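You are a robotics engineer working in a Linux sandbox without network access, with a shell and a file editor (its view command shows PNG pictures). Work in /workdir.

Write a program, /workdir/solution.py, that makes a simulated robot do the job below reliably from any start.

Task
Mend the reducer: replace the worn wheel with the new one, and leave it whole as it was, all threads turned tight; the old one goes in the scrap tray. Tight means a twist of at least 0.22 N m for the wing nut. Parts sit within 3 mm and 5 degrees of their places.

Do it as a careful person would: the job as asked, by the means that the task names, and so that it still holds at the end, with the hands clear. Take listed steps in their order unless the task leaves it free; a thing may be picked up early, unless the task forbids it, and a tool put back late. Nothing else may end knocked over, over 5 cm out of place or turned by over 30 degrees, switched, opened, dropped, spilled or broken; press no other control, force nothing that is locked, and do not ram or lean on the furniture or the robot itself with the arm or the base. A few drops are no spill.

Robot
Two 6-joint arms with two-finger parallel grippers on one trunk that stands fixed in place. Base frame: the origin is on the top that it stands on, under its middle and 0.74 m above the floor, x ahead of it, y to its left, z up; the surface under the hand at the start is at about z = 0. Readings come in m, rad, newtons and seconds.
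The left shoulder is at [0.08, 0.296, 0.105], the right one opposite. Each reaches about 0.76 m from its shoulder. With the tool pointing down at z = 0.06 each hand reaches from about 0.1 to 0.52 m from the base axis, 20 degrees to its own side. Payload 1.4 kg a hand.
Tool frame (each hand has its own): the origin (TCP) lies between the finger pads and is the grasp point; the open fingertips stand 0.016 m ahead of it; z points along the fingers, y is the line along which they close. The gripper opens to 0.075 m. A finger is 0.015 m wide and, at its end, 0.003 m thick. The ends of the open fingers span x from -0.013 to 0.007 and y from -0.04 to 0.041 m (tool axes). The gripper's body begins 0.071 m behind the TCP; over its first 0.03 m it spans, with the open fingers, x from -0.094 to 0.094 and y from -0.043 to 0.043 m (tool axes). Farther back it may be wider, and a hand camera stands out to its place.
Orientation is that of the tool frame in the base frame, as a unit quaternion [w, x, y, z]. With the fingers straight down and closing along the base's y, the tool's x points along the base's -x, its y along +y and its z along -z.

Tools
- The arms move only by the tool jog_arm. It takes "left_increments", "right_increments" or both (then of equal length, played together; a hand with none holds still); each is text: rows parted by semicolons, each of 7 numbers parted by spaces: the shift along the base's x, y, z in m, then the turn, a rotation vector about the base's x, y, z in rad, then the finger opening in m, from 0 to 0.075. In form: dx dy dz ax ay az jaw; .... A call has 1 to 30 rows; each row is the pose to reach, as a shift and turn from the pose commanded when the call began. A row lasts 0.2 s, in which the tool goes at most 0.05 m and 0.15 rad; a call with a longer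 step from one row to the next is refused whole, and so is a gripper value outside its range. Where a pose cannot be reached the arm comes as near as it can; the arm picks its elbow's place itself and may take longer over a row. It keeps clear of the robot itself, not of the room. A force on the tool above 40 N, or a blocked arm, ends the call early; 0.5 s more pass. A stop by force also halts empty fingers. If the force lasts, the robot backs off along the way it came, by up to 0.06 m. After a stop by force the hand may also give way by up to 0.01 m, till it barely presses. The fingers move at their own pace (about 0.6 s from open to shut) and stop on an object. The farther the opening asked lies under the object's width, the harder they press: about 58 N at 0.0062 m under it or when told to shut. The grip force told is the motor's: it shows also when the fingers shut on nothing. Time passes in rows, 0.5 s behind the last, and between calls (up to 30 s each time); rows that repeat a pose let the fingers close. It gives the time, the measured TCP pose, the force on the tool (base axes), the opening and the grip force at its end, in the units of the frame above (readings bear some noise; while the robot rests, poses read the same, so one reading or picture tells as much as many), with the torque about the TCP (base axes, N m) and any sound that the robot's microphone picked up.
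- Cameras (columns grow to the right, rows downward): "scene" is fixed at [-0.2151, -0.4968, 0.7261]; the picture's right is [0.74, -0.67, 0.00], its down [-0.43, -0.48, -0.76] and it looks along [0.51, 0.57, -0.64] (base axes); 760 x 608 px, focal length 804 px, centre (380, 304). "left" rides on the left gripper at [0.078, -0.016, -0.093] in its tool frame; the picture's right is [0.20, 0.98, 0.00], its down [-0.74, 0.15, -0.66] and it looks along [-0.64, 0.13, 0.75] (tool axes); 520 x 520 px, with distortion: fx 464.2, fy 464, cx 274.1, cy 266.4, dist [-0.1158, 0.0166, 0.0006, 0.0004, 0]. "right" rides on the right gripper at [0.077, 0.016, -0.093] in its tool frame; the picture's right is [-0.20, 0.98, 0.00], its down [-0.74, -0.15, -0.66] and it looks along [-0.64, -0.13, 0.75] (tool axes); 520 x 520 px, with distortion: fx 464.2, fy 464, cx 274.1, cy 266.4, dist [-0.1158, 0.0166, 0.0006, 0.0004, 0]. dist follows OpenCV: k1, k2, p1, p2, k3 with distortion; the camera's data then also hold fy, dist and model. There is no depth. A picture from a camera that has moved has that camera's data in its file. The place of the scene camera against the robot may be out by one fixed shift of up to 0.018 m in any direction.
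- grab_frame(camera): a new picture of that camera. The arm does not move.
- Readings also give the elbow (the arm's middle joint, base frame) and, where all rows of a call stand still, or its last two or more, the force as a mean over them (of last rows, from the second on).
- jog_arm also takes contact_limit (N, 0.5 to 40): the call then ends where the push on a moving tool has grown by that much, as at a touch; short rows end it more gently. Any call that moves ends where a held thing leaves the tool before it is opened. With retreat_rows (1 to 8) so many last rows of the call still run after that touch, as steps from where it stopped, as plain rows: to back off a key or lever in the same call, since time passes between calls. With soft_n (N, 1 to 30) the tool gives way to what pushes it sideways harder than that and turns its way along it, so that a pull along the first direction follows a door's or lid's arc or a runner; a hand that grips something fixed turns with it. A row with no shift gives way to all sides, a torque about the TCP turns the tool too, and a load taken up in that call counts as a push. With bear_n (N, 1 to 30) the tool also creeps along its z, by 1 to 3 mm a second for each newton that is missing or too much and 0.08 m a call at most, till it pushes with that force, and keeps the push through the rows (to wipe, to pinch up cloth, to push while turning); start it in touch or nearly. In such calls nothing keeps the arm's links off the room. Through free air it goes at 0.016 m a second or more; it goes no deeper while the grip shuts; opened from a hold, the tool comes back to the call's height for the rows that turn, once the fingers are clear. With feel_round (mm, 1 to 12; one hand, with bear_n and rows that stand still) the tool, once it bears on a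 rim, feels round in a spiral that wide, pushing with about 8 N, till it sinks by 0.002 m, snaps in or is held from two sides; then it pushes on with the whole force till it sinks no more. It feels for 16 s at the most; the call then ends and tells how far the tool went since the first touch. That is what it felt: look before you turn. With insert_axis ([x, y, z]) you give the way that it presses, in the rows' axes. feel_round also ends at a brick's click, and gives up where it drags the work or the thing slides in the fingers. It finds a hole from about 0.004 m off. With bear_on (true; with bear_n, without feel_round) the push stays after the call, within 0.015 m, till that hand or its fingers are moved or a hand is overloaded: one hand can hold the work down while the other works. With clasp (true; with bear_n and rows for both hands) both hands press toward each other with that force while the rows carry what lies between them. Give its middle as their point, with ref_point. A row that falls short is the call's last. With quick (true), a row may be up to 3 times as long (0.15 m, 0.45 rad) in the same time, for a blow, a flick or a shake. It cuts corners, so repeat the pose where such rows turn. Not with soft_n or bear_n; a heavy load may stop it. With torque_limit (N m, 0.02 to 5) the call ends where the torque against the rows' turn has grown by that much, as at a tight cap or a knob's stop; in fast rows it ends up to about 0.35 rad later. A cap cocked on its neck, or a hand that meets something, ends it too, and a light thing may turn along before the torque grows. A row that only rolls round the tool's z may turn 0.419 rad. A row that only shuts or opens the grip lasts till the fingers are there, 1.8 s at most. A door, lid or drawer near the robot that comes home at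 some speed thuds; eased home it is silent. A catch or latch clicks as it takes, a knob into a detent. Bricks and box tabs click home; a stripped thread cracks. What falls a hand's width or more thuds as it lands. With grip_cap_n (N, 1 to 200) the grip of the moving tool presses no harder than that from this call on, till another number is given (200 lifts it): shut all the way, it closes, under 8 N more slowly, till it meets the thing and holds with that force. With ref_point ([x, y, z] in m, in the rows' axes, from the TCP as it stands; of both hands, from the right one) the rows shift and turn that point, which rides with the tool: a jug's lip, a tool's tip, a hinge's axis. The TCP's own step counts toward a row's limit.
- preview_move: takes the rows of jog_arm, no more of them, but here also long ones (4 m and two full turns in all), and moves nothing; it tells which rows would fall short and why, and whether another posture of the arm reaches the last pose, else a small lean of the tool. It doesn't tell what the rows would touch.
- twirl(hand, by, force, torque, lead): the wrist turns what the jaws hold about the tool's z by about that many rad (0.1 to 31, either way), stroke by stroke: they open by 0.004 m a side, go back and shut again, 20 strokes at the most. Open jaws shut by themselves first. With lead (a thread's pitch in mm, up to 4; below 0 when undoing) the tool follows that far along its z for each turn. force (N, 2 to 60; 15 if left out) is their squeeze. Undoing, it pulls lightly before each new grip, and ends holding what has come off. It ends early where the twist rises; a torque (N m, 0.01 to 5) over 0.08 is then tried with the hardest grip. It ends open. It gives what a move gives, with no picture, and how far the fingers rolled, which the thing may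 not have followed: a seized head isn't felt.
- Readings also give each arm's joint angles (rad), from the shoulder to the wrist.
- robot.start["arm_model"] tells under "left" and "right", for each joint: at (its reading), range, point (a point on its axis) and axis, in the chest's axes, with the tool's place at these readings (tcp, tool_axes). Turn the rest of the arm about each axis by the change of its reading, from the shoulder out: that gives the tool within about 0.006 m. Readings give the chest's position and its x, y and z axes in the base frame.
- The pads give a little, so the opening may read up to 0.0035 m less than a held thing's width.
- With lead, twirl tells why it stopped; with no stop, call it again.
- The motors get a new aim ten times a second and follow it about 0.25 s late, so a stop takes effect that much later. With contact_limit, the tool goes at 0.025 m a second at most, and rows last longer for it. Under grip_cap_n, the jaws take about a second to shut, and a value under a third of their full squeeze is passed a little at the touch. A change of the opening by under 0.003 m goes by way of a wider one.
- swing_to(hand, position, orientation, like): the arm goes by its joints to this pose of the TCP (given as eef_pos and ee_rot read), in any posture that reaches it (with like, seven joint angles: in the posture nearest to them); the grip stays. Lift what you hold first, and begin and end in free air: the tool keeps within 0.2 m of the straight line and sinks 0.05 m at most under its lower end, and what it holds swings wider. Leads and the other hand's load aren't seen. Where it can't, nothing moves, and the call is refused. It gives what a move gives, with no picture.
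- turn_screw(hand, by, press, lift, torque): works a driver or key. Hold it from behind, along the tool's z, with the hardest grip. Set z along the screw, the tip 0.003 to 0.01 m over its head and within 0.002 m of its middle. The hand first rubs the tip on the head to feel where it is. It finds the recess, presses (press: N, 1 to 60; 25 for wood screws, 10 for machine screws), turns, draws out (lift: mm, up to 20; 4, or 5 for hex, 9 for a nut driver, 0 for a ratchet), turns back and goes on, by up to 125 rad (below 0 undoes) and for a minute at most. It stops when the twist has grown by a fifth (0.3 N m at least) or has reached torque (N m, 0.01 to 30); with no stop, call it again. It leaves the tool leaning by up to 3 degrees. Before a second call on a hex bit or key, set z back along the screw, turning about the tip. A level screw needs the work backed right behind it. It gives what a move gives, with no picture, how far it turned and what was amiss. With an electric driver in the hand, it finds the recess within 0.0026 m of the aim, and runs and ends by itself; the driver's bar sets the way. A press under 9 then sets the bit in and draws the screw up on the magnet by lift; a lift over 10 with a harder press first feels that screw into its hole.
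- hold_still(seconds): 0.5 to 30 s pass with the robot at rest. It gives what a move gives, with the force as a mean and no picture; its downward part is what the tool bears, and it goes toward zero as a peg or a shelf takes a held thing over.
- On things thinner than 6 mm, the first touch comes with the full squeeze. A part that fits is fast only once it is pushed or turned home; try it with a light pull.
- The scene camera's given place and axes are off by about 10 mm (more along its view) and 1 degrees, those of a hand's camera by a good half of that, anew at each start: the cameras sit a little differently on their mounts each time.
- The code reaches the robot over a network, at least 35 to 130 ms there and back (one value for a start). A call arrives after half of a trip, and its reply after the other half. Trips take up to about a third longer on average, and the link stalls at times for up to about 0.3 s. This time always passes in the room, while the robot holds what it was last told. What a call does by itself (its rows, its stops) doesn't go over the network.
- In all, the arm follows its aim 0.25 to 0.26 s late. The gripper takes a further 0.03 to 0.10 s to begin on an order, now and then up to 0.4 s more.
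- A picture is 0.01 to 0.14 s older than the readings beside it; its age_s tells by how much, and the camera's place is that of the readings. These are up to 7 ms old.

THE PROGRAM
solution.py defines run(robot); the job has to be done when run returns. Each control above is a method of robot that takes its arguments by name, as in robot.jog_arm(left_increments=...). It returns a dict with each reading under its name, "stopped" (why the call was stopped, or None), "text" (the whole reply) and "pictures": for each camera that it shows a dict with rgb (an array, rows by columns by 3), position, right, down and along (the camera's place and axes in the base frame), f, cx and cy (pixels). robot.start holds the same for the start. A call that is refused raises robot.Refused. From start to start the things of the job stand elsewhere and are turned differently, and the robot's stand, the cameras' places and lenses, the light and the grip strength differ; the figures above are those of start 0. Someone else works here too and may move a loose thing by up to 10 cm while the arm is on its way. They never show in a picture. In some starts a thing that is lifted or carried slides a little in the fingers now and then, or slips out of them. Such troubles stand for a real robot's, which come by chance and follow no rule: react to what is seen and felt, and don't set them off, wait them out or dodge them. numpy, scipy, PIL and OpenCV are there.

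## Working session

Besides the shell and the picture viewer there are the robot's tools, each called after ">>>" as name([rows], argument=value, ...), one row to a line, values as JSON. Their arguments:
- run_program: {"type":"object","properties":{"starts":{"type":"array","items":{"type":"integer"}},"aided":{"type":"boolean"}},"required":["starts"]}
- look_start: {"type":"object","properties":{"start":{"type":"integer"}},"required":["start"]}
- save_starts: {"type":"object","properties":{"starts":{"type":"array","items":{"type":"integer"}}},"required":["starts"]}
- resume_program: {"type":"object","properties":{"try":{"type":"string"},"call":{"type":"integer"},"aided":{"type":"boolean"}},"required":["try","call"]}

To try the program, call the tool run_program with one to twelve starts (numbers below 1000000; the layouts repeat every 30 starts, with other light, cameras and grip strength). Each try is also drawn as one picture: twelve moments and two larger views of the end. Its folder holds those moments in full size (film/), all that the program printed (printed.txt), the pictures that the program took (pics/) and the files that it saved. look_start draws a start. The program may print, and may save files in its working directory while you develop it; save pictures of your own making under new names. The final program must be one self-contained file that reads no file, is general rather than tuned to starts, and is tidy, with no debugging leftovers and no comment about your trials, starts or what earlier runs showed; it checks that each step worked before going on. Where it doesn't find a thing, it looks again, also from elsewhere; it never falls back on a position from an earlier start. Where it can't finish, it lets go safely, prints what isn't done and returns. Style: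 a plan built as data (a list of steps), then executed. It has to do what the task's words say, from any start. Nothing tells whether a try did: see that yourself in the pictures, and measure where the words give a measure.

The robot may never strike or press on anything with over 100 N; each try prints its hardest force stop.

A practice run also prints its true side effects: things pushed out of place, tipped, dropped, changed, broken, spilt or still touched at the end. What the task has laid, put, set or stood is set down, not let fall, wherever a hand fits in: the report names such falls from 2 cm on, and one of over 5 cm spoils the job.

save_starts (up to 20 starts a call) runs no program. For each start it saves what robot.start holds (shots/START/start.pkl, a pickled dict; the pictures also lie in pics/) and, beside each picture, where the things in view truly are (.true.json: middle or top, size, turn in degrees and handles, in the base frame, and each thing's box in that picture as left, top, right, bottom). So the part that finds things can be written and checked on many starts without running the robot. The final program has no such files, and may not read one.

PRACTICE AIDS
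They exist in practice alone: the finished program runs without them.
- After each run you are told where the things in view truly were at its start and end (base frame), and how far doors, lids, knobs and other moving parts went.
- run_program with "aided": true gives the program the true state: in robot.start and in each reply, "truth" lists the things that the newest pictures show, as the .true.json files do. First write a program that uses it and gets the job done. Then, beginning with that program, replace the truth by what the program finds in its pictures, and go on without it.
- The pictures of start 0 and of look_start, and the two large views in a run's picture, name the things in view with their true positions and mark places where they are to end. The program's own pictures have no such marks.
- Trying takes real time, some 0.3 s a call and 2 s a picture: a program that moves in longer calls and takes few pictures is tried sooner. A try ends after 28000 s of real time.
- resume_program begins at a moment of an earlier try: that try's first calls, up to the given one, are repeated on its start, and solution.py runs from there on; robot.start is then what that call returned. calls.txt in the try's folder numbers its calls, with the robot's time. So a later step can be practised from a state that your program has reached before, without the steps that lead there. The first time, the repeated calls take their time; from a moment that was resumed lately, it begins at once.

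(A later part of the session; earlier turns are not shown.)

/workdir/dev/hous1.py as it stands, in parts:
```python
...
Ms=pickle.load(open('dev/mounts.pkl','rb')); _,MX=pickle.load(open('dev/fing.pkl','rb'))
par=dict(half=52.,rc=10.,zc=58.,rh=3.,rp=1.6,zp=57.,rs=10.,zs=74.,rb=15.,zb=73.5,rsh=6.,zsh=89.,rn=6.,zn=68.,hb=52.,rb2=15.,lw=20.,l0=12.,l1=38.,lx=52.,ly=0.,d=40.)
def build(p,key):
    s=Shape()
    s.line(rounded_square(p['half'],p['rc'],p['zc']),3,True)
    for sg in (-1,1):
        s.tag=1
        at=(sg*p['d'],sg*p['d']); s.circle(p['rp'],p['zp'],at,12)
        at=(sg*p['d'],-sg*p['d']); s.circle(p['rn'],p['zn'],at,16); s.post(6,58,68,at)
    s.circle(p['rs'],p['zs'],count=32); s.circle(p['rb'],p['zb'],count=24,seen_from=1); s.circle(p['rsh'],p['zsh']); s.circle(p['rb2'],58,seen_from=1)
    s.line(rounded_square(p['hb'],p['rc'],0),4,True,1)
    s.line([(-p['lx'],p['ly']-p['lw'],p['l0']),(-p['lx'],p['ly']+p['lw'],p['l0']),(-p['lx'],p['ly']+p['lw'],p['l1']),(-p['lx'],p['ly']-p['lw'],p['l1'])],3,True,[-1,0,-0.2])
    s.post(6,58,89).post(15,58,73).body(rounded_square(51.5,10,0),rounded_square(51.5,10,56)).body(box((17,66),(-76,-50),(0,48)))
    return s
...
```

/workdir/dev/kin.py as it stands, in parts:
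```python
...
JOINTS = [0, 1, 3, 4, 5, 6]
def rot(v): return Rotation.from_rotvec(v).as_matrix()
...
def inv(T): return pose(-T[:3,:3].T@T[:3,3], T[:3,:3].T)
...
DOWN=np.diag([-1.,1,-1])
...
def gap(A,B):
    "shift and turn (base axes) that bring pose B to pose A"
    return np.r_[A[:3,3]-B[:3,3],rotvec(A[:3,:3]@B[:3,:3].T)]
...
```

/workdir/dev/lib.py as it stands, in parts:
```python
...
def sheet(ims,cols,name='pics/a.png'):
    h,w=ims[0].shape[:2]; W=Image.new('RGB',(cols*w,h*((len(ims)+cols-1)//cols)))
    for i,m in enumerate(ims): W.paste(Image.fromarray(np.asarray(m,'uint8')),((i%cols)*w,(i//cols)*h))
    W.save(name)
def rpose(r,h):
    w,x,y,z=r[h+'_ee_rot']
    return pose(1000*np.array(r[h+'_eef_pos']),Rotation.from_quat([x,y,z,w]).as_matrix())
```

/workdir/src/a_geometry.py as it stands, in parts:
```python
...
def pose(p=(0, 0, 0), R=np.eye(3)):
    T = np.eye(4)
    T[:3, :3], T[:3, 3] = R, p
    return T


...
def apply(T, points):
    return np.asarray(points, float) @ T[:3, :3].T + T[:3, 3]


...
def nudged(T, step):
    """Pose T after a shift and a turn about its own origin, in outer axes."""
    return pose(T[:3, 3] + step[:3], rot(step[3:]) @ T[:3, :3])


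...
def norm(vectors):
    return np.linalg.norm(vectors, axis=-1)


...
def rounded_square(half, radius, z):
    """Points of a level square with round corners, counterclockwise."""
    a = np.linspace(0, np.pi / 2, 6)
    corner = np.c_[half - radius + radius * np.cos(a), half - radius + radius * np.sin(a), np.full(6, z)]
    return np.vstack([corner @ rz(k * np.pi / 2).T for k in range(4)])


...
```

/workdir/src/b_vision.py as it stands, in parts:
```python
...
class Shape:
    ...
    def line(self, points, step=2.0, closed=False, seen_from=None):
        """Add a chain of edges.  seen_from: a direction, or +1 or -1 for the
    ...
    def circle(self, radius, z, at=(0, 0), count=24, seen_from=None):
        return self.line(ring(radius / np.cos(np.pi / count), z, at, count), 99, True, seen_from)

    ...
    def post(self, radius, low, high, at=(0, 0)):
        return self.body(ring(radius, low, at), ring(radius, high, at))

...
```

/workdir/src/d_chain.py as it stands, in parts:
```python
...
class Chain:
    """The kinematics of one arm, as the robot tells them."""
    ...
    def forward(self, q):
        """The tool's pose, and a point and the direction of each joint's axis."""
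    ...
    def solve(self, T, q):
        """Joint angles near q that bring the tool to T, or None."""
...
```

View /workdir/pics/a.png

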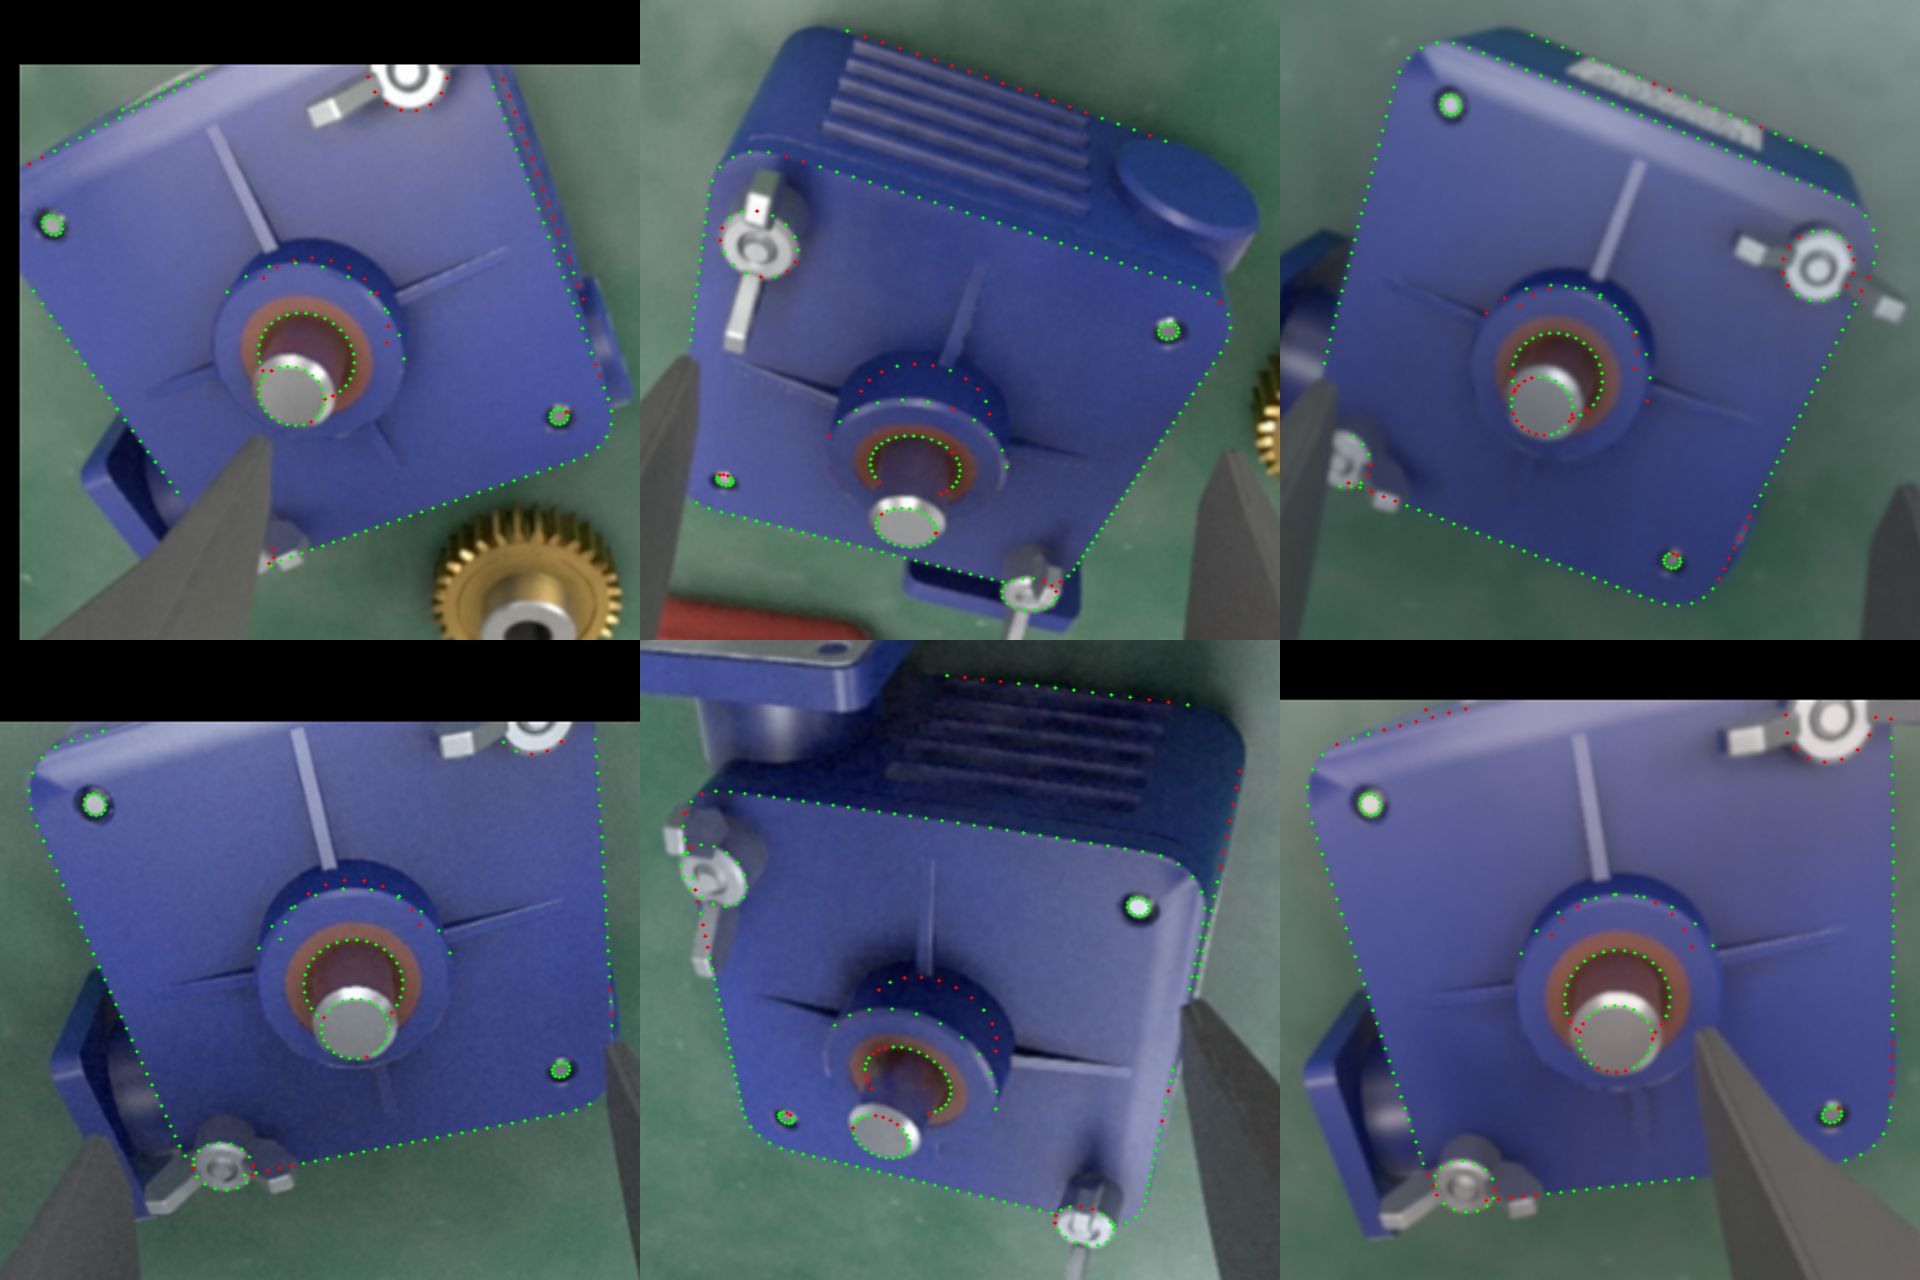

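```bash
cd /workdir; python3 - <<'EOF'
s=open('dev/hous1.py').read()
s=s.replace("rc=10.,zc=58.,rh=3.,rp=1.6,zp=57.,rs=10.,zs=74.,rb=15.,zb=73.5,rsh=6.,zsh=89.,rn=6.,zn=68.,hb=52.,rb2=15.,lw=20.,l0=12.,l1=38.,lx=52.,ly=0.,d=40.",
"rc=11.,zc=58.,rp=2.,zp=57.,rs=12.8,zs=74.,rb=19.,zb=73.5,rsh=7.5,zsh=88.8,rn=6.9,zn=69.,hb=52.,rb2=19.,lw=22.2,l0=10.,l1=42.6,lx=52.2,ly=0.,d=40.,rs2=9.5,rt=6.2,zt=90.")
s=s.replace("    s.post(6,58,89).post(15,58,73)","    s.circle(p['rs2'],p['zs']); s.circle(p['rt'],p['zt'],seen_from=1)\n    s.post(8,58,89).post(19,58,73)")
s=s.replace("s.line(rounded_square(p['hb'],p['rc'],0),4,True,1)","s.line([(-p['hb'],-41,0),(-p['hb'],41,0)],4,False,[-1,0,-0.15])")
s=s.replace("sheet([","#sheet([")
open('dev/hous1.py','w').write(s)
EOF
python3 dev/hous1.py | tail -14
cat > dev/kin1.py <<'EOF'
exec(open('dev/lib.py').read())
A=pickle.load(open('dev/cams.pkl','rb')); Ms=pickle.load(open('dev/mounts.pkl','rb'))
print('doubt',np.median([a['doubt'] for a in A],0)*[1,1,1,57,57,57])
def grav(ch,q):
    T,P,Ax=ch.forward(q); cm=[(P[1]+P[2])/2,(P[2]+P[3])/2,P[4],apply(T,[0,0,-100])]; m=[1.4,1.0,0.5,0.9]; first=[1,2,3,5]
    return np.array([sum(np.cross(c-P[j],[0,0,-9.81e-3*w])@Ax[j] for c,w,f in zip(cm,m,first) if f>=j) for j in range(6)])
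for name in sorted({a['name'] for a in A}):
    s,h=name; S=pickle.load(open(f'shots/{s}/start.pkl','rb')); ch=Chain(S,h); D=[a for a in A if a['name']==name]
    Mt=np.array([gap(inv(rpose(a['r'],h))@a['told'],Ms[h]) for a in D]); Mq=np.array([gap(inv(ch.forward(np.array(a['r'][h+'_joint angles'])[JOINTS])[0])@a['told'],Ms[h]) for a in D])
    print('\n',name,'told mount vs eef',Mt.mean(0)[:3],Mt.std(0)*[1,1,1,57,57,57],' vs joints',Mq.mean(0)[:3],Mq.std(0)*[1,1,1,57,57,57])
    M0=nudged(Ms[h],Mt.mean(0))
    Q=np.array([ch.solve(a['told']@inv(M0),np.array(a['r'][h+'_joint angles'])[JOINTS]) for a in D]); Gv=np.array([grav(ch,q) for q in Q])
    for mode in ['off','off+sag','off+sag+play']:
        def res(x,raw=False):
            out=[]
            for a,q,g in zip(D,Q,Gv):
                dq=x[:6].copy()
                if 'sag' in mode: dq+=x[18:24]*(g-Gv.mean(0))
                if 'play' in mode: dq+=x[24:30]*np.tanh(g/0.05)*[0,0,0,1,1,0]
                cam=nudged(np.eye(4),x[12:18])@ch.forward(q+dq)[0]@nudged(a['M'],x[6:12])
                Hc=a['H']@pose([0,0,58]); e=gap(a['cam']@inv(cam)@Hc,Hc)
                out.append(e if raw else e/[.3,.3,.3,.003,.003,.003])
            return np.array(out) if raw else np.r_[np.ravel(out),x[:6]/.06,x[6:9]/2,x[9:12]/.005,x[12:15]/3,x[15:18]/.01,x[18:24]/.05,x[24:]/.02]
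        f=least_squares(res,np.zeros(30),loss='soft_l1',x_scale='jac'); x=f.x; E=res(x,True)
        print(mode,'rms',E.std(0)*[1,1,1,57,57,57],'dq',x[:6]/DEG,'mount',x[6:9],x[9:12]/DEG,'base',x[12:15],x[15:18]/DEG,'sag',x[18:24]/DEG,'play',x[27:29]/DEG)
EOF
python3 dev/kin1.py
```

```text
[0.74 0.76 0.77 0.78 0.79 0.79 0.8  0.81 0.81 0.81 0.82 0.82 0.83 0.83 0.84 0.84 0.85 0.85 0.86 0.86]
half=51.93(0.01) rc=10.97(0.05) rp=2.06(0.01) zp=57.02(0.03) rs=12.87(0.01) zs=74.22(0.03) rb=19.00(0.03) zb=73.22(0.06) rsh=7.50(0.01) zsh=88.68(0.03) rn=6.78(0.01) zn=69.00(0.02) hb=50.75(0.05) rb2=18.78(0.02) lw=22.21(0.03) l0=10.00(0.13) l1=42.76(0.10) lx=52.26(0.04) ly=-0.01(0.03) rs2=9.42(0.01) rt=6.33(0.03) zt=90.89(0.06) score 0.816 last step 1.222
half=51.93(0.01) rc=10.99(0.05) rp=1.99(0.01) zp=57.21(0.03) rs=12.88(0.01) zs=74.21(0.03) rb=19.03(0.03) zb=73.24(0.06) rsh=7.50(3.00) zsh=88.68(3.00) rn=6.89(0.01) zn=69.02(0.03) hb=50.75(3.00) rb2=18.83(0.02) lw=22.20(0.03) l0=10.17(0.13) l1=42.82(0.10) lx=52.29(0.04) ly=0.02(0.03) rs2=9.45(0.01) rt=5.90(0.03) zt=90.36(0.06) score 0.851 last step 0.012
half=51.94(0.01) rc=10.99(0.05) rp=1.98(0.01) zp=57.26(0.03) rs=12.89(0.01) zs=74.21(0.03) rb=19.03(0.03) zb=73.23(0.07) rsh=7.50(3.00) zsh=88.68(3.00) rn=6.94(0.01) zn=69.06(0.03) hb=50.75(3.00) rb2=18.83(0.02) lw=22.20(0.03) l0=10.15(0.14) l1=42.82(0.11) lx=52.30(0.04) ly=0.02(0.03) rs2=9.46(0.01) rt=5.90(0.03) zt=90.36(0.06) score 0.852 last step 0.008
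tag 0 n 15247 strength 0.61 inl 0.92 mean 0.01 sd 0.39
tag 1 n 2971 strength 0.81 inl 0.91 mean 0.06 sd 0.49
tag 2 n 3901 strength 0.65 inl 0.69 mean -0.15 sd 0.77
tag 3 n 3405 strength 0.69 inl 0.99 mean 0.00 sd 0.27
tag 4 n 1454 strength 0.71 inl 0.94 mean 0.03 sd 0.39
tag 6 n 1465 strength 0.58 inl 0.86 mean 0.01 sd 0.52
tag 8 n 1540 strength 0.86 inl 1.00 mean -0.02 sd 0.21
tag 9 n 2198 strength 0.65 inl 0.93 mean -0.06 sd 0.50
tag 10 n 1539 strength 0.55 inl 0.87 mean 0.05 sd 0.29
[0.78 0.8  0.81 0.82 0.83 0.83 0.84 0.85 0.85 0.85 0.86 0.86 0.86 0.87 0.87 0.87 0.88 0.88 0.89 0.89]
doubt [0.09 0.1  0.21 0.16 0.16 0.11]

 (8, 'right') told mount vs eef [ 0.9   0.   -0.02] [0.5  0.97 0.23 0.06 0.05 0.05]  vs joints [ 0.86 -0.06  0.06] [0.47 0.93 0.25 0.08 0.04 0.05]
off rms [0.4  0.43 0.23 0.14 0.15 0.17] dq [ 0.4   0.09 -0.71  2.01  3.09 -5.56] mount [ 0.51  0.24 -3.62] [ 0.04 -0.05 -0.03] base [  2.78   2.7  -17.13] [-0.62 -1.17  0.82] sag [0. 0. 0. 0. 0. 0.] play [0. 0.]
off+sag rms [0.37 0.32 0.22 0.1  0.1  0.18] dq [ 0.25  0.37  0.91  0.26  3.11 -5.57] mount [ 1.37  0.38 -1.4 ] [ 0.    0.5  -0.03] base [ 3.08  3.36 -6.62] [-0.34 -1.6   0.96] sag [ 0.    0.08  0.09  1.09  1.58 -0.41] play [0. 0.]
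off+sag+play rms [0.37 0.3  0.22 0.1  0.1  0.18] dq [ 0.23  0.39  0.97  0.2   3.1  -5.57] mount [ 1.4   0.39 -1.4 ] [ 0.    0.51 -0.03] base [ 3.1   3.44 -6.29] [-0.32 -1.63  0.97] sag [ 0.    0.08  0.09  1.16  1.46 -0.46] play [-0.01  0.05]

 (15, 'left') told mount vs eef [-0.14  0.9   0.08] [1.12 0.55 0.35 0.06 0.1  0.05]  vs joints [-0.32  0.8   0.07] [1.2  0.67 0.38 0.06 0.09 0.06]
off rms [0.46 0.42 0.33 0.12 0.14 0.15] dq [-1.02  0.44 -1.28  4.43  1.88  1.82] mount [-0.26  0.58 -1.57] [-0.07 -0.03 -0.04] base [  6.1   -1.31 -13.44] [ 0.11 -0.95 -1.33] sag [0. 0. 0. 0. 0. 0.] play [0. 0.]
off+sag rms [0.38 0.36 0.31 0.09 0.09 0.14] dq [-1.21  0.85  0.19  2.74  1.92  1.75] mount [0.58 0.58 0.56] [-0.06  0.49 -0.04] base [ 5.7  -1.97 -3.  ] [-0.22 -1.36 -1.49] sag [-0.    0.02 -0.05  1.14  1.44 -0.62] play [0. 0.]
off+sag+play rms [0.39 0.33 0.31 0.1  0.09 0.14] dq [-1.26  0.81  0.33  2.65  1.93  1.72] mount [0.58 0.57 0.45] [-0.06  0.48 -0.04] base [ 5.59 -2.13 -2.62] [-0.21 -1.36 -1.52] sag [ 0.    0.03 -0.06  0.91  1.48 -0.56] play [ 0.06 -0.02]

 (23, 'left') told mount vs eef [-0.55  0.13 -0.06] [0.61 0.79 0.22 0.05 0.05 0.05]  vs joints [-0.58  0.11 -0.19] [0.58 0.79 0.29 0.05 0.06 0.05]
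off rms [0.5  0.49 0.24 0.13 0.09 0.17] dq [ 0.28  0.18 -0.35 -0.11  1.21 -3.37] mount [-0.79  0.13  0.83] [-0.05 -0.04  0.02] base [-1.13 -3.69 -6.  ] [ 0.36 -0.94  0.12] sag [0. 0. 0. 0. 0. 0.] play [0. 0.]
off+sag rms [0.49 0.35 0.2  0.11 0.06 0.14] dq [ 0.1   0.4   0.31 -0.67  1.27 -3.49] mount [-0.27  0.04  1.45] [-0.03  0.31  0.02] base [-0.74 -5.55 -1.36] [-0.06 -1.26  0.04] sag [-0.    0.08 -0.05  0.8   1.    0.72] play [0. 0.]
off+sag+play rms [0.49 0.36 0.2  0.1  0.06 0.14] dq [ 0.09  0.44  0.25 -0.61  1.28 -3.5 ] mount [-0.27  0.04  1.63] [-0.03  0.31  0.02] base [-0.74 -5.58 -1.33] [-0.08 -1.28  0.04] sag [-0.    0.07 -0.05  0.72  1.13  0.74] play [ 0.02 -0.04]

 (23, 'right') told mount vs eef [0.23 0.56 0.13] [0.83 0.49 0.24 0.05 0.06 0.05]  vs joints [0.16 0.5  0.07] [0.74 0.5  0.23 0.05 0.06 0.04]
off rms [0.85 0.35 0.34 0.1  0.1  0.15] dq [ 1.45  0.44  0.32 -3.23  0.67  1.94] mount [ 0.18  0.59 -1.38] [ 0.06  0.05 -0.01] base [-3.72 -2.58 -2.45] [-0.34 -0.87 -0.91] sag [0. 0. 0. 0. 0. 0.] play [0. 0.]
off+sag rms [0.81 0.32 0.34 0.09 0.09 0.14] dq [ 1.15  0.02  0.69 -3.17  0.72  1.75] mount [ 0.25  0.67 -0.35] [ 0.08  0.24 -0.01] base [-4.53 -0.29 -1.71] [-0.22 -0.86 -0.79] sag [-0.    0.06 -0.06  0.33  0.56 -0.9 ] play [0. 0.]
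off+sag+play rms [0.8  0.31 0.34 0.09 0.1  0.14] dq [ 1.21  0.02  0.82 -3.29  0.7   1.82] mount [ 0.22  0.67 -0.17] [ 0.07  0.24 -0.01] base [-4.32 -0.56 -0.93] [-0.21 -0.86 -0.79] sag [ 0.    0.06 -0.04  0.37  0.21 -0.89] play [-0.02  0.12]
```

```bash
cd /workdir; cat > dev/kin1.py <<'EOF'
exec(open('dev/lib.py').read())
A=pickle.load(open('dev/cams.pkl','rb')); Ms=pickle.load(open('dev/mounts.pkl','rb'))
def grav(ch,q):
    T,P,Ax=ch.forward(q); cm=[(P[1]+P[2])/2,(P[2]+P[3])/2,P[4],apply(T,[0,0,-100])]; m=[1.4,1.0,0.5,0.9]; first=[1,2,3,5]
    return np.array([sum(np.cross(c-P[j],[0,0,-9.81e-3*w])@Ax[j] for c,w,f in zip(cm,m,first) if f>=j) for j in range(6)])
for name in sorted({a['name'] for a in A}):
    s,h=name; S=pickle.load(open(f'shots/{s}/start.pkl','rb')); ch=Chain(S,h); D=[a for a in A if a['name']==name]
    Mt=np.array([gap(a['told']@inv(Ms[h]),rpose(a['r'],h)) for a in D]); Mq=np.array([gap(a['told']@inv(Ms[h]),ch.forward(np.array(a['r'][h+'_joint angles'])[JOINTS])[0]) for a in D])
    print('\n',name,'told vs eef',Mt.mean(0)[:3],Mt.std(0)*[1,1,1,57,57,57],' vs joints',Mq.mean(0)[:3],Mq.std(0)*[1,1,1,57,57,57])
    Q=np.array([ch.solve(nudged(a['told']@inv(Ms[h]),-Mt.mean(0)),np.array(a['r'][h+'_joint angles'])[JOINTS]) for a in D]); Gv=np.array([grav(ch,q) for q in Q])
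    dQ=np.sign(np.diff(Q,axis=0,prepend=Q[:1]))*(abs(np.diff(Q,axis=0,prepend=Q[:1]))>0.01)
    for mode in ['off','off+sag','off+sag+base','off+sag+base+play']:
        def res(x,raw=False):
            out=[]
            for a,q,g,d in zip(D,Q,Gv,dQ):
                dq=x[:6].copy()
                if 'sag' in mode: dq+=x[18:24]*(g-Gv.mean(0))
                if 'play' in mode: dq+=x[24:30]*d
                cam=nudged(np.eye(4),x[12:18]*(1 if 'base' in mode else np.r_[1,1,1,0,0,0]))@ch.forward(q+dq)[0]@nudged(a['M'],x[6:12])
                Hc=a['H']@pose([0,0,58]); e=gap(a['cam']@inv(cam)@Hc,Hc)
                out.append(e if raw else e/[.2,.2,.2,.002,.002,.002])
            return np.array(out) if raw else np.r_[np.ravel(out),x[:6]/.06,x[6:9]/2,x[9:12]/.005,x[12:15]/20,x[15:18]/.02,x[18:24]/.05,x[24:]/.02]
        f=least_squares(res,np.zeros(30),loss='soft_l1',x_scale='jac'); x=f.x; E=res(x,True)
        print(mode,'rms',E.std(0)*[1,1,1,57,57,57],'dq',x[:6]/DEG,'mount',x[6:9],x[9:12]/DEG,'\n        base',x[12:15],x[15:18]/DEG,'sag',x[18:24]/DEG,'play',x[24:30]/DEG)
    e=np.array([gap(a['cam']@inv(a['M']),rpose(a['r'],h)) for a in D])*[1,1,1,57,57,57]; print('err mean',e.mean(0),'sd',e.std(0))
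EOF
python3 dev/kin1.py
```

```text
 (8, 'right') told vs eef [-1.24 -0.44  0.05] [0.14 0.16 0.16 0.05 0.04 0.05]  vs joints [-1.12 -0.51 -0.04] [0.25 0.22 0.22 0.04 0.05 0.05]
off rms [0.47 0.76 0.76 0.26 0.16 0.19] dq [ 1.2  -0.8  -1.01  2.52  3.99 -5.54] mount [-0.36  0.48 -5.72] [ 0.17 -0.08 -0.04] 
        base [  2.73   7.28 -17.16] [0. 0. 0.] sag [0. 0. 0. 0. 0. 0.] play [0. 0. 0. 0. 0. 0.]
off+sag rms [0.49 0.69 0.71 0.32 0.13 0.19] dq [ 1.28 -0.91 -0.69  2.16  3.97 -5.46] mount [ 0.09  0.61 -4.14] [ 0.19  0.12 -0.04] 
        base [  3.18   6.97 -14.07] [ 0. -0. -0.] sag [-0.    0.05  0.19  0.24  0.67  0.26] play [0. 0. 0. 0. 0. 0.]
off+sag+base rms [0.37 0.32 0.24 0.1  0.1  0.18] dq [ 0.99  0.38  0.91  0.28  3.13 -5.57] mount [ 0.5   0.2  -1.54] [ 0.03  0.52 -0.03] 
        base [ 5.88  4.02 -6.57] [-0.25 -1.65  0.22] sag [ 0.    0.09  0.11  1.06  1.56 -0.36] play [0. 0. 0. 0. 0. 0.]
off+sag+base+play rms [0.27 0.2  0.27 0.08 0.08 0.11] dq [ 1.08  0.3   0.75  0.5   3.14 -5.48] mount [ 0.29  0.15 -2.77] [ 0.05  0.33 -0.02] 
        base [ 5.72  3.62 -8.84] [-0.31 -1.53  0.22] sag [ 0.    0.1  -0.02  0.71  1.   -0.95] play [-0.16 -0.05  0.01 -0.05 -0.05 -0.05]
err mean [ 2.43 -4.33 -3.94 -3.85 -2.    6.7 ] sd [3.36 3.02 2.49 0.52 0.51 0.29]

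 (15, 'left') told vs eef [ 1.12  1.24 -0.03] [0.2  0.23 0.24 0.06 0.05 0.05]  vs joints [1.38 1.07 0.01] [0.27 0.25 0.3  0.07 0.05 0.05]
off rms [0.49 0.63 0.48 0.28 0.16 0.15] dq [ 0.43 -0.71 -0.68  4.37  2.42  2.03] mount [-0.11 -0.77 -4.72] [-0.2  -0.04  0.02] 
        base [ 13.38  -3.92 -13.87] [0. 0. 0.] sag [0. 0. 0. 0. 0. 0.] play [0. 0. 0. 0. 0. 0.]
off+sag rms [0.47 0.66 0.47 0.26 0.13 0.14] dq [ 0.42 -0.56 -0.47  3.94  2.49  2.01] mount [ 0.2  -0.66 -3.24] [-0.17  0.09  0.01] 
        base [ 12.66  -3.8  -10.63] [ 0. -0. -0.] sag [-0.   -0.09 -0.33  0.57  0.43  0.12] play [0. 0. 0. 0. 0. 0.]
off+sag+base rms [0.38 0.35 0.27 0.09 0.09 0.14] dq [0.06 0.82 0.06 2.92 1.93 1.78] mount [ 0.7  -0.22  0.26] [-0.03  0.46 -0.  ] 
        base [13.66 -2.2  -4.01] [-0.16 -1.38 -0.21] sag [ 0.    0.03 -0.08  1.15  1.42 -0.56] play [0. 0. 0. 0. 0. 0.]
off+sag+base+play rms [0.26 0.26 0.27 0.09 0.08 0.1 ] dq [ 0.05  0.84 -0.07  2.99  1.89  1.76] mount [ 0.61 -0.11 -0.84] [-0.03  0.32 -0.01] 
        base [13.29 -1.67 -5.89] [-0.07 -1.32 -0.2 ] sag [ 0.    0.03 -0.1   0.93  1.05 -0.76] play [-0.15 -0.04 -0.01 -0.04 -0.03 -0.03]
err mean [ 5.19  8.99 -1.83  3.77  0.1   1.51] sd [2.65 1.37 2.08 0.19 1.09 0.24]

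 (23, 'left') told vs eef [ 1.05 -0.36  0.1 ] [0.19 0.18 0.18 0.04 0.04 0.05]  vs joints [ 1.02 -0.41  0.24] [0.24 0.22 0.27 0.06 0.04 0.05]
off rms [0.6  0.57 0.9  0.14 0.09 0.17] dq [-0.27 -0.78  1.47 -1.27  2.   -3.82] mount [-0.15 -0.44 -1.21] [-0.1  -0.05  0.04] 
        base [-4.62 -9.62 -0.45] [0. 0. 0.] sag [0. 0. 0. 0. 0. 0.] play [0. 0. 0. 0. 0. 0.]
off+sag rms [0.62 0.47 0.77 0.17 0.1  0.14] dq [-0.31 -1.29  2.25 -1.68  2.03 -3.87] mount [ 0.05 -0.41 -1.66] [-0.1   0.17  0.04] 
        base [ -3.57 -11.43   0.72] [-0. -0.  0.] sag [ 0.    0.09 -0.4   0.77  0.61  0.88] play [0. 0. 0. 0. 0. 0.]
off+sag+base rms [0.49 0.36 0.2  0.11 0.06 0.14] dq [ 0.05  0.44  0.24 -0.58  1.27 -3.48] mount [ 0.29 -0.04  1.46] [-0.04  0.31  0.02] 
        base [ 0.12 -5.96 -1.4 ] [-0.12 -1.28 -0.03] sag [ 0.    0.08 -0.05  0.81  1.02  0.76] play [0. 0. 0. 0. 0. 0.]
off+sag+base+play rms [0.35 0.35 0.18 0.1  0.06 0.09] dq [ 0.06  0.39  0.14 -0.52  1.28 -3.48] mount [ 0.43  0.01 -0.66] [-0.04  0.17  0.01] 
        base [-0.18 -5.72 -4.12] [-0.02 -1.16 -0.02] sag [ 0.    0.07 -0.07  0.59  0.67  0.14] play [-0.15 -0.04 -0.03 -0.04 -0.03 -0.03]
err mean [ 1.05 -3.81 -2.14  1.02 -2.19 -3.41] sd [1.63 2.23 1.69 0.38 0.42 0.27]

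 (23, 'right') told vs eef [-0.89  0.51 -0.07] [0.21 0.21 0.21 0.06 0.05 0.05]  vs joints [-0.74  0.53  0.  ] [0.3  0.25 0.21 0.06 0.04 0.04]
off rms [0.87 0.58 0.63 0.1  0.11 0.17] dq [-0.05  0.3   1.42 -4.25  1.37  1.21] mount [-0.    0.81 -0.91] [ 0.07 -0.01 -0.02] 
        base [-16.63   0.4    5.44] [0. 0. 0.] sag [0. 0. 0. 0. 0. 0.] play [0. 0. 0. 0. 0. 0.]
off+sag rms [0.86 0.42 0.63 0.12 0.13 0.16] dq [-0.15 -0.41  1.56 -3.88  1.36  1.11] mount [0.05 0.8  0.35] [ 0.14  0.29 -0.02] 
        base [-15.86   2.8    4.14] [-0. -0.  0.] sag [ 0.    0.08 -0.05  0.47  0.88 -1.05] play [0. 0. 0. 0. 0. 0.]
off+sag+base rms [0.82 0.32 0.33 0.09 0.09 0.14] dq [ 0.4  -0.15  0.63 -3.06  0.66  1.69] mount [-0.06  0.23 -0.75] [0.07 0.21 0.  ] 
        base [-9.09 -0.37 -3.27] [-0.38 -0.85 -0.1 ] sag [ 0.    0.06 -0.08  0.36  0.53 -0.98] play [0. 0. 0. 0. 0. 0.]
off+sag+base+play rms [0.48 0.21 0.28 0.08 0.08 0.08] dq [ 0.49  0.03  0.5  -3.4   0.62  1.76] mount [-0.04  0.24 -1.78] [0.04 0.1  0.  ] 
        base [-10.04  -3.02  -3.67] [-0.7  -0.72 -0.11] sag [-0.    0.02 -0.03  0.13  0.11 -0.64] play [-0.14 -0.04 -0.02 -0.03 -0.01 -0.04]
err mean [-7.54  9.43 -1.13  1.44 -2.29 -1.4 ] sd [1.93 0.92 1.77 0.51 0.33 0.17]
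```

```bash
cd /workdir; cat > dev/kin2.py <<'EOF'
exec(open('dev/lib.py').read())
A=pickle.load(open('dev/cams.pkl','rb')); Ms=pickle.load(open('dev/mounts.pkl','rb'))
for name in sorted({a['name'] for a in A}):
    s,h=name; S=pickle.load(open(f'shots/{s}/start.pkl','rb')); ch=Chain(S,h); D=[a for a in A if a['name']==name and a['tag']=='roll']
    Q=np.array([ch.solve(pose(rpose(a['r'],h)[:3,3],(a['told']@inv(Ms[h]))[:3,:3]),np.array(a['r'][h+'_joint angles'])[JOINTS]) for a in D])
    for sr in (1e-5,.02):
        def res(x,raw=False):
            out=[]
            for a,q in zip(D,Q):
                cam=nudged(np.eye(4),x[:6])@ch.forward(q)[0]@nudged(np.eye(4),x[6:12])@a['M']
                Hc=a['H']@pose([0,0,62]); e=gap(a['cam']@inv(cam)@Hc,Hc)
                out.append(e if raw else e/[.2,.2,.2,.002,.002,.002])
            return np.array(out) if raw else np.r_[np.ravel(out),x[8]*10,x[11]*1e3,x[9:11]/sr]
        f=least_squares(res,np.zeros(12),x_scale='jac'); x=f.x; E=res(x,True)
        print(name,'rms',E.std(0)*[1,1,1,57,57,57],'mount',x[6:8],x[9:11]/DEG)
# workspace with the tool down
S=pickle.load(open('shots/0/start.pkl','rb')); ch=Chain(S,'left')
for tilt in (-4,0,4,20,45):
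  print('tilt',tilt,end=': ')
  for r in range(80,700,40):
    zs=[]
    for z in range(10,300,5):
        q=ch.solve(pose([60+r,300,z],rot([0,-tilt*DEG,0])@DOWN),[0,0.3,1.5,1.2,1.57,0])
        if q is not None and (q>ch.range[:,0]+.012).all() and (q<ch.range[:,1]-.012).all(): zs.append(z)
    if zs: print(r,(zs[0],zs[-1]),end=' ')
  print()
EOF
python3 dev/kin2.py
```

```text
(8, 'right') rms [0.43 0.22 0.21 0.15 0.09 0.18] mount [0.12 0.04] [ 0. -0.]
(8, 'right') rms [0.43 0.22 0.2  0.12 0.09 0.18] mount [0.15 0.16] [ 0.09 -0.02]
(15, 'left') rms [0.31 0.33 0.25 0.07 0.11 0.17] mount [-0.21 -0.35] [ 0. -0.]
(15, 'left') rms [0.31 0.33 0.24 0.08 0.11 0.17] mount [-0.19 -0.34] [ 0.01 -0.01]
(23, 'left') rms [0.37 0.27 0.11 0.09 0.07 0.14] mount [-0.1   0.03] [-0. -0.]
(23, 'left') rms [0.38 0.27 0.11 0.06 0.05 0.14] mount [-0.   -0.04] [-0.05 -0.07]
(23, 'right') rms [0.61 0.38 0.27 0.11 0.11 0.13] mount [0.06 0.34] [0. 0.]
(23, 'right') rms [0.6  0.38 0.29 0.08 0.09 0.13] mount [-0.03  0.38] [0.03 0.07]
tilt -4: 80 (10, 125) 120 (10, 145) 160 (10, 155) 200 (10, 160) 240 (10, 160) 280 (10, 150) 320 (10, 135) 360 (10, 115) 400 (10, 80) 440 (10, 25) 
tilt 0: 80 (10, 130) 120 (10, 155) 160 (10, 165) 200 (10, 175) 240 (10, 175) 280 (10, 170) 320 (10, 155) 360 (10, 135) 400 (10, 105) 440 (10, 60) 
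tilt 4: 80 (10, 140) 120 (10, 160) 160 (10, 180) 200 (10, 185) 240 (10, 190) 280 (10, 185) 320 (10, 175) 360 (10, 160) 400 (10, 135) 440 (10, 95) 480 (10, 25) 
tilt 20: 80 (10, 170) 120 (10, 205) 160 (10, 230) 200 (10, 245) 240 (10, 255) 280 (10, 255) 320 (10, 250) 360 (10, 240) 400 (10, 225) 440 (10, 200) 480 (10, 160) 520 (10, 100) 
tilt 45: 80 (90, 255) 120 (35, 295) 160 (10, 295) 200 (10, 295) 240 (10, 295) 280 (10, 295) 320 (10, 295) 360 (10, 295) 400 (10, 295) 440 (10, 295) 480 (10, 295) 520 (10, 270) 560 (10, 225) 600 (10, 170) 640 (10, 90) 
```

```bash
cd /workdir; cat src/a_*.py src/d_*.py > solution.py; cat >> solution.py <<'EOF'
import pickle
def rpose(r,h):
    w,x,y,z=r[h+'_ee_rot']
    return pose(1000*np.array(r[h+'_eef_pos']),Rotation.from_quat([x,y,z,w]).as_matrix())
def run(robot):
    S=robot.start; log=[]; H=['left','right']
    ch={h:Chain(S,h) for h in H}; cmd={h:rpose(S,h) for h in H}
    def send(T,hold=0,tag='',n=None):
        d={h:gap(T[h],cmd[h]) for h in H}
        n=n or int(max(1,max(np.ceil(norm(d[h][:3])/30) for h in H)))
        kw={}
        for h in H:
            rows=[[*(d[h]*(i+1)/n*[1e-3,1e-3,1e-3,1,1,1]),0.075] for i in range(n)]; rows+=[rows[-1]]*hold
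            kw[h+'_increments']=';'.join(' '.join('%.6f'%x for x in w) for w in rows)
        r=robot.jog_arm(**kw); cmd.update(T); log.append((tag,hold,dict(T),r))
        if 'reach' in r['text']: print(r['text'])
    rng=np.random.default_rng(0)
    base={'left':pose([220,150,120],DOWN),'right':pose([340,-330,90],DOWN)}
    send(base)
    for i in range(160):
        s=[1,2,4,8][i%4]
        send({h:nudged(base[h],rng.normal(size=6)*np.r_[s,s,s/2,[s*0.002]*3]) for h in H},hold=[0,0,2,6][i//40],tag='r',n=[1,3,1,1][i//40])
    for i in range(12): send(base,hold=i%2*5,tag='z')
    pickle.dump(({k:v for k,v in S.items() if k!='pictures'},log),open('log.pkl','wb'))
EOF
cat > dev/fric.py <<'EOF'
exec(open('dev/lib.py').read())
S,log=pickle.load(open(sys.argv[1],'rb'))
for h in ['left','right']:
    ch=Chain(S,h)
    qj=np.array([np.array(r[h+'_joint angles'])[JOINTS] for *_,r in log])
    qr=np.array([ch.solve(rpose(e[3],h),q) for e,q in zip(log,qj)])*1000; qc=np.array([ch.solve(e[2][h],q) for e,q in zip(log,qj)])*1000
    print(h,'joint reading - pose ik',(qj*1000-qr).mean(0),(qj*1000-qr).std(0))
    qr=(qr+qj*1000)/2
    for b in range(4):
        I=np.arange(1+40*b,41+40*b); out=[]
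        for j in range(6):
            def res(x):
                e=qc[I,j]+x[0]-qr[I-1,j]; return qr[I,j]-qr[I-1,j]-np.sign(e)*np.maximum(abs(e)-x[1],0)*(1-x[2])-e*x[2]
            f=least_squares(res,[0,4,0]); out.append('%5.1f db %4.1f k %.2f sd %.1f'%(*f.x,f.fun.std()))
        print(' | '.join(out))
    if len(sys.argv)>2:
      for e in log[-12:]: print(e[1],gap(rpose(e[3],h),e[2][h])*[1,1,1,57,57,57],e[3][h+'_force'])
EOF
```

```text
(no output)
```

>>> run_program(starts=[15,21])

```text
start 15: the program ran to its end; ended at 233 s after 173 calls; force stops 0; side effects: none; picture: runs/005_start15/film.png
truly, at the start (base frame, m): keyed shaft middle [0.22, 0.15, 0.047], turned -180.0 degrees; new wheel middle [0.344, 0.152, 0.016], turned 9.0 degrees; side cover middle [0.22, 0.15, 0.061], turned -90.0 degrees; wing nut middle [0.18, 0.19, 0.069], turned -90.0 degrees; wing nut middle [0.26, 0.11, 0.069], turned -90.0 degrees; scrap tray top [0.174, -0.099, 0.004], turned 100.0 degrees; leaflet middle [0.539, 0.143, 0.133], turned -88.0 degrees; reducer housing middle [0.227, 0.14, 0.036], turned -90.0 degrees; scrap tray middle [0.174, -0.099, 0.018], turned 100.0 degrees
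truly, at the end (base frame, m): keyed shaft middle [0.22, 0.15, 0.047], turned -180.0 degrees; new wheel middle [0.344, 0.152, 0.016], turned 9.0 degrees; side cover middle [0.22, 0.15, 0.061], turned -90.0 degrees; wing nut middle [0.18, 0.19, 0.069], turned -90.0 degrees; wing nut middle [0.26, 0.11, 0.069], turned -90.0 degrees; scrap tray top [0.174, -0.099, 0.004], turned 100.0 degrees; reducer housing middle [0.227, 0.14, 0.036], turned -90.0 degrees; scrap tray middle [0.174, -0.099, 0.018], turned 100.0 degrees; leaflet middle [0.539, 0.143, 0.133], turned -88.0 degrees

start 21: the program ran to its end; ended at 220 s after 173 calls; force stops 0; side effects: none; picture: runs/005_start21/film.png
truly, at the start (base frame, m): keyed shaft middle [0.22, 0.15, 0.047], turned -180.0 degrees; new wheel middle [0.344, 0.147, 0.016], turned 28.0 degrees; side cover middle [0.22, 0.15, 0.061], turned -90.0 degrees; wing nut middle [0.18, 0.19, 0.069], turned -90.0 degrees; wing nut middle [0.26, 0.11, 0.069], turned -90.0 degrees; scrap tray top [0.167, -0.137, 0.004], turned -112.0 degrees; reducer housing middle [0.227, 0.14, 0.036], turned -90.0 degrees; leaflet middle [0.532, 0.03, 0.133], turned -97.0 degrees; scrap tray middle [0.167, -0.137, 0.018], turned -112.0 degrees
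truly, at the end (base frame, m): keyed shaft middle [0.22, 0.15, 0.047], turned -180.0 degrees; new wheel middle [0.344, 0.147, 0.016], turned 28.0 degrees; side cover middle [0.22, 0.15, 0.061], turned -90.0 degrees; wing nut middle [0.18, 0.19, 0.069], turned -90.0 degrees; wing nut middle [0.26, 0.11, 0.069], turned -90.0 degrees; scrap tray top [0.167, -0.137, 0.004], turned -112.0 degrees; reducer housing middle [0.227, 0.14, 0.036], turned -90.0 degrees; scrap tray middle [0.167, -0.137, 0.018], turned -112.0 degrees; leaflet middle [0.532, 0.03, 0.133], turned -97.0 degrees
```

```bash
cd /workdir; python3 dev/fric.py runs/005_start15/log.pkl 1;python3 dev/fric.py runs/005_start21/log.pkl
```

```text
left joint reading - pose ik [ 0.16 -0.89  0.82  0.28  0.1   0.04] [0.91 1.04 1.04 0.93 0.95 1.08]
 -1.6 db 10.5 k 0.43 sd 2.7 |   1.2 db 11.0 k 0.18 sd 2.5 |   3.3 db 10.1 k 0.05 sd 3.1 |  -2.2 db  7.7 k 0.28 sd 2.3 |  -0.5 db  9.8 k 0.33 sd 2.3 |  -2.5 db 14.3 k 0.64 sd 3.1
  0.6 db 10.2 k 0.55 sd 3.0 |  -0.1 db 10.6 k 0.17 sd 2.1 |   4.5 db  9.9 k 0.08 sd 2.5 |  -2.2 db 12.2 k 0.41 sd 2.0 |   0.5 db 14.7 k 0.39 sd 1.8 |   0.8 db  8.8 k 0.34 sd 3.5
 -0.9 db  8.3 k 0.42 sd 2.8 |   1.0 db 17.0 k 0.37 sd 2.6 |   3.5 db 12.8 k 0.15 sd 2.7 |  -2.8 db 13.5 k 0.41 sd 2.2 |   0.6 db 12.4 k 0.34 sd 1.6 |  -0.5 db 17.4 k 0.60 sd 4.0
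 -0.3 db 24.2 k 0.74 sd 2.7 |   1.1 db 16.0 k 0.44 sd 3.2 |   3.9 db 15.9 k 0.38 sd 2.9 |  -2.1 db  6.4 k 0.22 sd 2.6 |   1.3 db 11.9 k 0.36 sd 1.3 |  -1.7 db  9.2 k 0.34 sd 3.0
0 [-3.6   5.6  -1.    0.    0.46 -0.11] [-2.2, 2.8, -1.9]
5 [-4.    4.4  -1.2   0.    0.46 -0.23] [-1.9, 1.4, -1.4]
0 [-3.9   4.3  -1.2   0.    0.46 -0.23] [-1.9, 2.3, -1.6]
5 [-3.9   4.3  -1.1   0.    0.46 -0.23] [-0.7, 1.2, -1.2]
0 [-3.8   4.2  -1.1   0.    0.46 -0.23] [-0.9, 1.3, -1.8]
5 [-3.8   4.1  -1.1   0.    0.34 -0.23] [-1.1, 2.6, -0.5]
0 [-3.7   4.1  -1.    0.    0.34 -0.23] [-1.9, 2.0, -1.1]
5 [-3.7   4.   -1.    0.    0.34 -0.23] [-1.3, 2.0, -0.1]
0 [-3.6   4.   -1.    0.    0.34 -0.23] [-1.7, 1.2, -1.3]
5 [-3.6   3.9  -0.9   0.    0.34 -0.23] [-2.1, 2.0, -0.1]
0 [-3.6   3.9  -0.9   0.    0.34 -0.23] [-0.2, 2.4, -0.9]
5 [-3.2   3.7  -0.9   0.    0.34 -0.23] [-1.5, 1.6, -0.3]
right joint reading - pose ik [ 0.41 -0.6   0.74 -0.15  0.02  0.19] [0.83 1.08 1.21 1.13 0.97 1.02]
  1.0 db 13.7 k 0.46 sd 2.8 |   3.7 db 13.2 k 0.13 sd 3.1 |  -1.2 db 17.0 k 0.36 sd 3.2 |   1.1 db  7.4 k 0.31 sd 2.3 |   1.2 db  7.0 k 0.34 sd 1.6 |   0.7 db  9.6 k 0.26 sd 2.5
  0.9 db  8.6 k 0.48 sd 1.6 |  -0.3 db 14.3 k 0.11 sd 1.9 |   2.6 db 11.5 k 0.13 sd 3.5 |   1.5 db  8.7 k 0.34 sd 2.4 |   2.7 db  9.3 k 0.34 sd 1.8 |   1.3 db  8.3 k 0.21 sd 1.8
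  2.9 db 13.5 k 0.53 sd 2.1 |  -1.6 db 15.6 k 0.20 sd 2.7 |   4.9 db  9.8 k 0.06 sd 3.2 |  -0.9 db  7.3 k 0.34 sd 2.4 |   1.2 db  6.6 k 0.28 sd 1.3 |   3.1 db 13.1 k 0.42 sd 2.7
  2.5 db 10.2 k 0.54 sd 2.3 |  -4.0 db 13.1 k -0.00 sd 2.5 |   7.0 db  9.9 k 0.09 sd 4.2 |  -2.4 db  8.0 k 0.25 sd 3.5 |   0.6 db  8.9 k 0.29 sd 1.1 |   2.7 db  7.6 k 0.12 sd 2.7
0 [-4.   -1.    0.   -0.46  0.11 -0.46] [-2.5, -0.5, 0.6]
5 [-3.9  -1.1   0.   -0.46  0.11 -0.46] [-3.0, -0.3, -2.0]
0 [-3.8  -1.1   0.   -0.46  0.11 -0.46] [-2.7, -0.9, 0.1]
5 [-3.7  -1.    0.1  -0.46  0.11 -0.46] [-2.1, -0.7, -1.1]
0 [-3.7  -1.    0.1  -0.46  0.11 -0.46] [-2.2, -0.1, -0.8]
5 [-3.6  -1.    0.1  -0.46  0.11 -0.46] [-2.4, -0.6, -0.5]
0 [-3.5  -1.    0.2  -0.46  0.11 -0.46] [-2.2, 0.0, -1.3]
5 [-3.5  -0.9   0.   -0.46  0.   -0.46] [-2.7, -0.4, -1.5]
0 [-3.5  -0.9   0.   -0.46  0.   -0.46] [-1.9, -0.5, -0.5]
5 [-3.4  -0.9   0.1  -0.46  0.   -0.46] [-2.8, 0.0, -0.5]
0 [-3.4  -0.9   0.1  -0.46  0.   -0.46] [-1.3, -0.6, -0.7]
5 [-3.3  -0.8   0.1  -0.46  0.   -0.46] [-1.3, -0.7, -0.8]
left joint reading - pose ik [ 0.22  0.52 -1.57  1.    0.04  0.44] [0.92 1.06 0.97 0.99 1.   1.14]
 -0.6 db 17.4 k 0.62 sd 2.3 |  -0.4 db 10.0 k 0.10 sd 1.8 |   2.8 db 11.8 k 0.11 sd 2.4 |  -0.9 db  9.9 k 0.33 sd 2.2 |   0.2 db  8.6 k 0.19 sd 2.3 |   0.6 db  8.6 k 0.35 sd 2.6
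 -0.1 db 12.3 k 0.55 sd 2.0 |   1.4 db 10.0 k 0.09 sd 2.2 |   2.5 db 10.3 k 0.02 sd 2.5 |  -1.4 db 12.6 k 0.49 sd 1.9 |  -0.3 db 11.2 k 0.34 sd 1.6 |   1.5 db  7.8 k 0.18 sd 2.6
 -1.4 db 10.4 k 0.53 sd 2.2 |  -0.0 db 11.6 k 0.15 sd 2.6 |   2.9 db 12.3 k 0.10 sd 3.3 |  -1.7 db 11.9 k 0.44 sd 2.4 |   1.1 db 10.5 k 0.35 sd 1.6 |  -0.1 db 11.4 k 0.43 sd 2.8
 -1.4 db 10.7 k 0.44 sd 2.4 |  -0.0 db 12.5 k 0.27 sd 2.8 |   4.3 db  8.8 k -0.12 sd 2.9 |  -1.6 db  7.5 k 0.28 sd 2.0 |   1.2 db  7.6 k 0.12 sd 1.9 |  -1.9 db 13.8 k 0.45 sd 2.5
right joint reading - pose ik [-0.14 -0.03 -0.96  1.    0.02 -0.27] [0.77 0.98 1.1  1.14 0.93 1.08]
 -0.4 db 13.0 k 0.63 sd 2.3 |   1.4 db 14.6 k 0.15 sd 2.7 |   0.9 db 15.6 k 0.31 sd 3.2 |   1.1 db 13.7 k 0.41 sd 2.4 |  -0.8 db  7.3 k 0.22 sd 1.8 |  -0.6 db 11.7 k 0.44 sd 2.6
 -1.4 db 13.8 k 0.70 sd 1.9 |  -0.5 db 12.2 k 0.13 sd 1.8 |   3.0 db 11.3 k 0.14 sd 2.0 |   1.0 db 11.2 k 0.29 sd 1.9 |   0.1 db 11.1 k 0.30 sd 1.5 |  -0.8 db  9.6 k 0.38 sd 2.3
 -2.0 db 13.3 k 0.63 sd 1.3 |  -3.5 db 13.4 k 0.17 sd 2.2 |   5.3 db 12.2 k 0.19 sd 3.4 |  -0.9 db  9.0 k 0.26 sd 2.5 |  -2.4 db  9.6 k 0.19 sd 1.4 |  -2.0 db 13.1 k 0.51 sd 2.1
 -2.1 db  7.9 k 0.49 sd 1.5 |  -5.3 db 14.8 k 0.12 sd 2.2 |   6.4 db 10.4 k 0.06 sd 2.8 |   0.2 db  3.8 k -0.54 sd 2.3 |  -3.0 db  8.1 k 0.21 sd 0.9 |  -1.9 db 13.2 k 0.46 sd 2.6
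```

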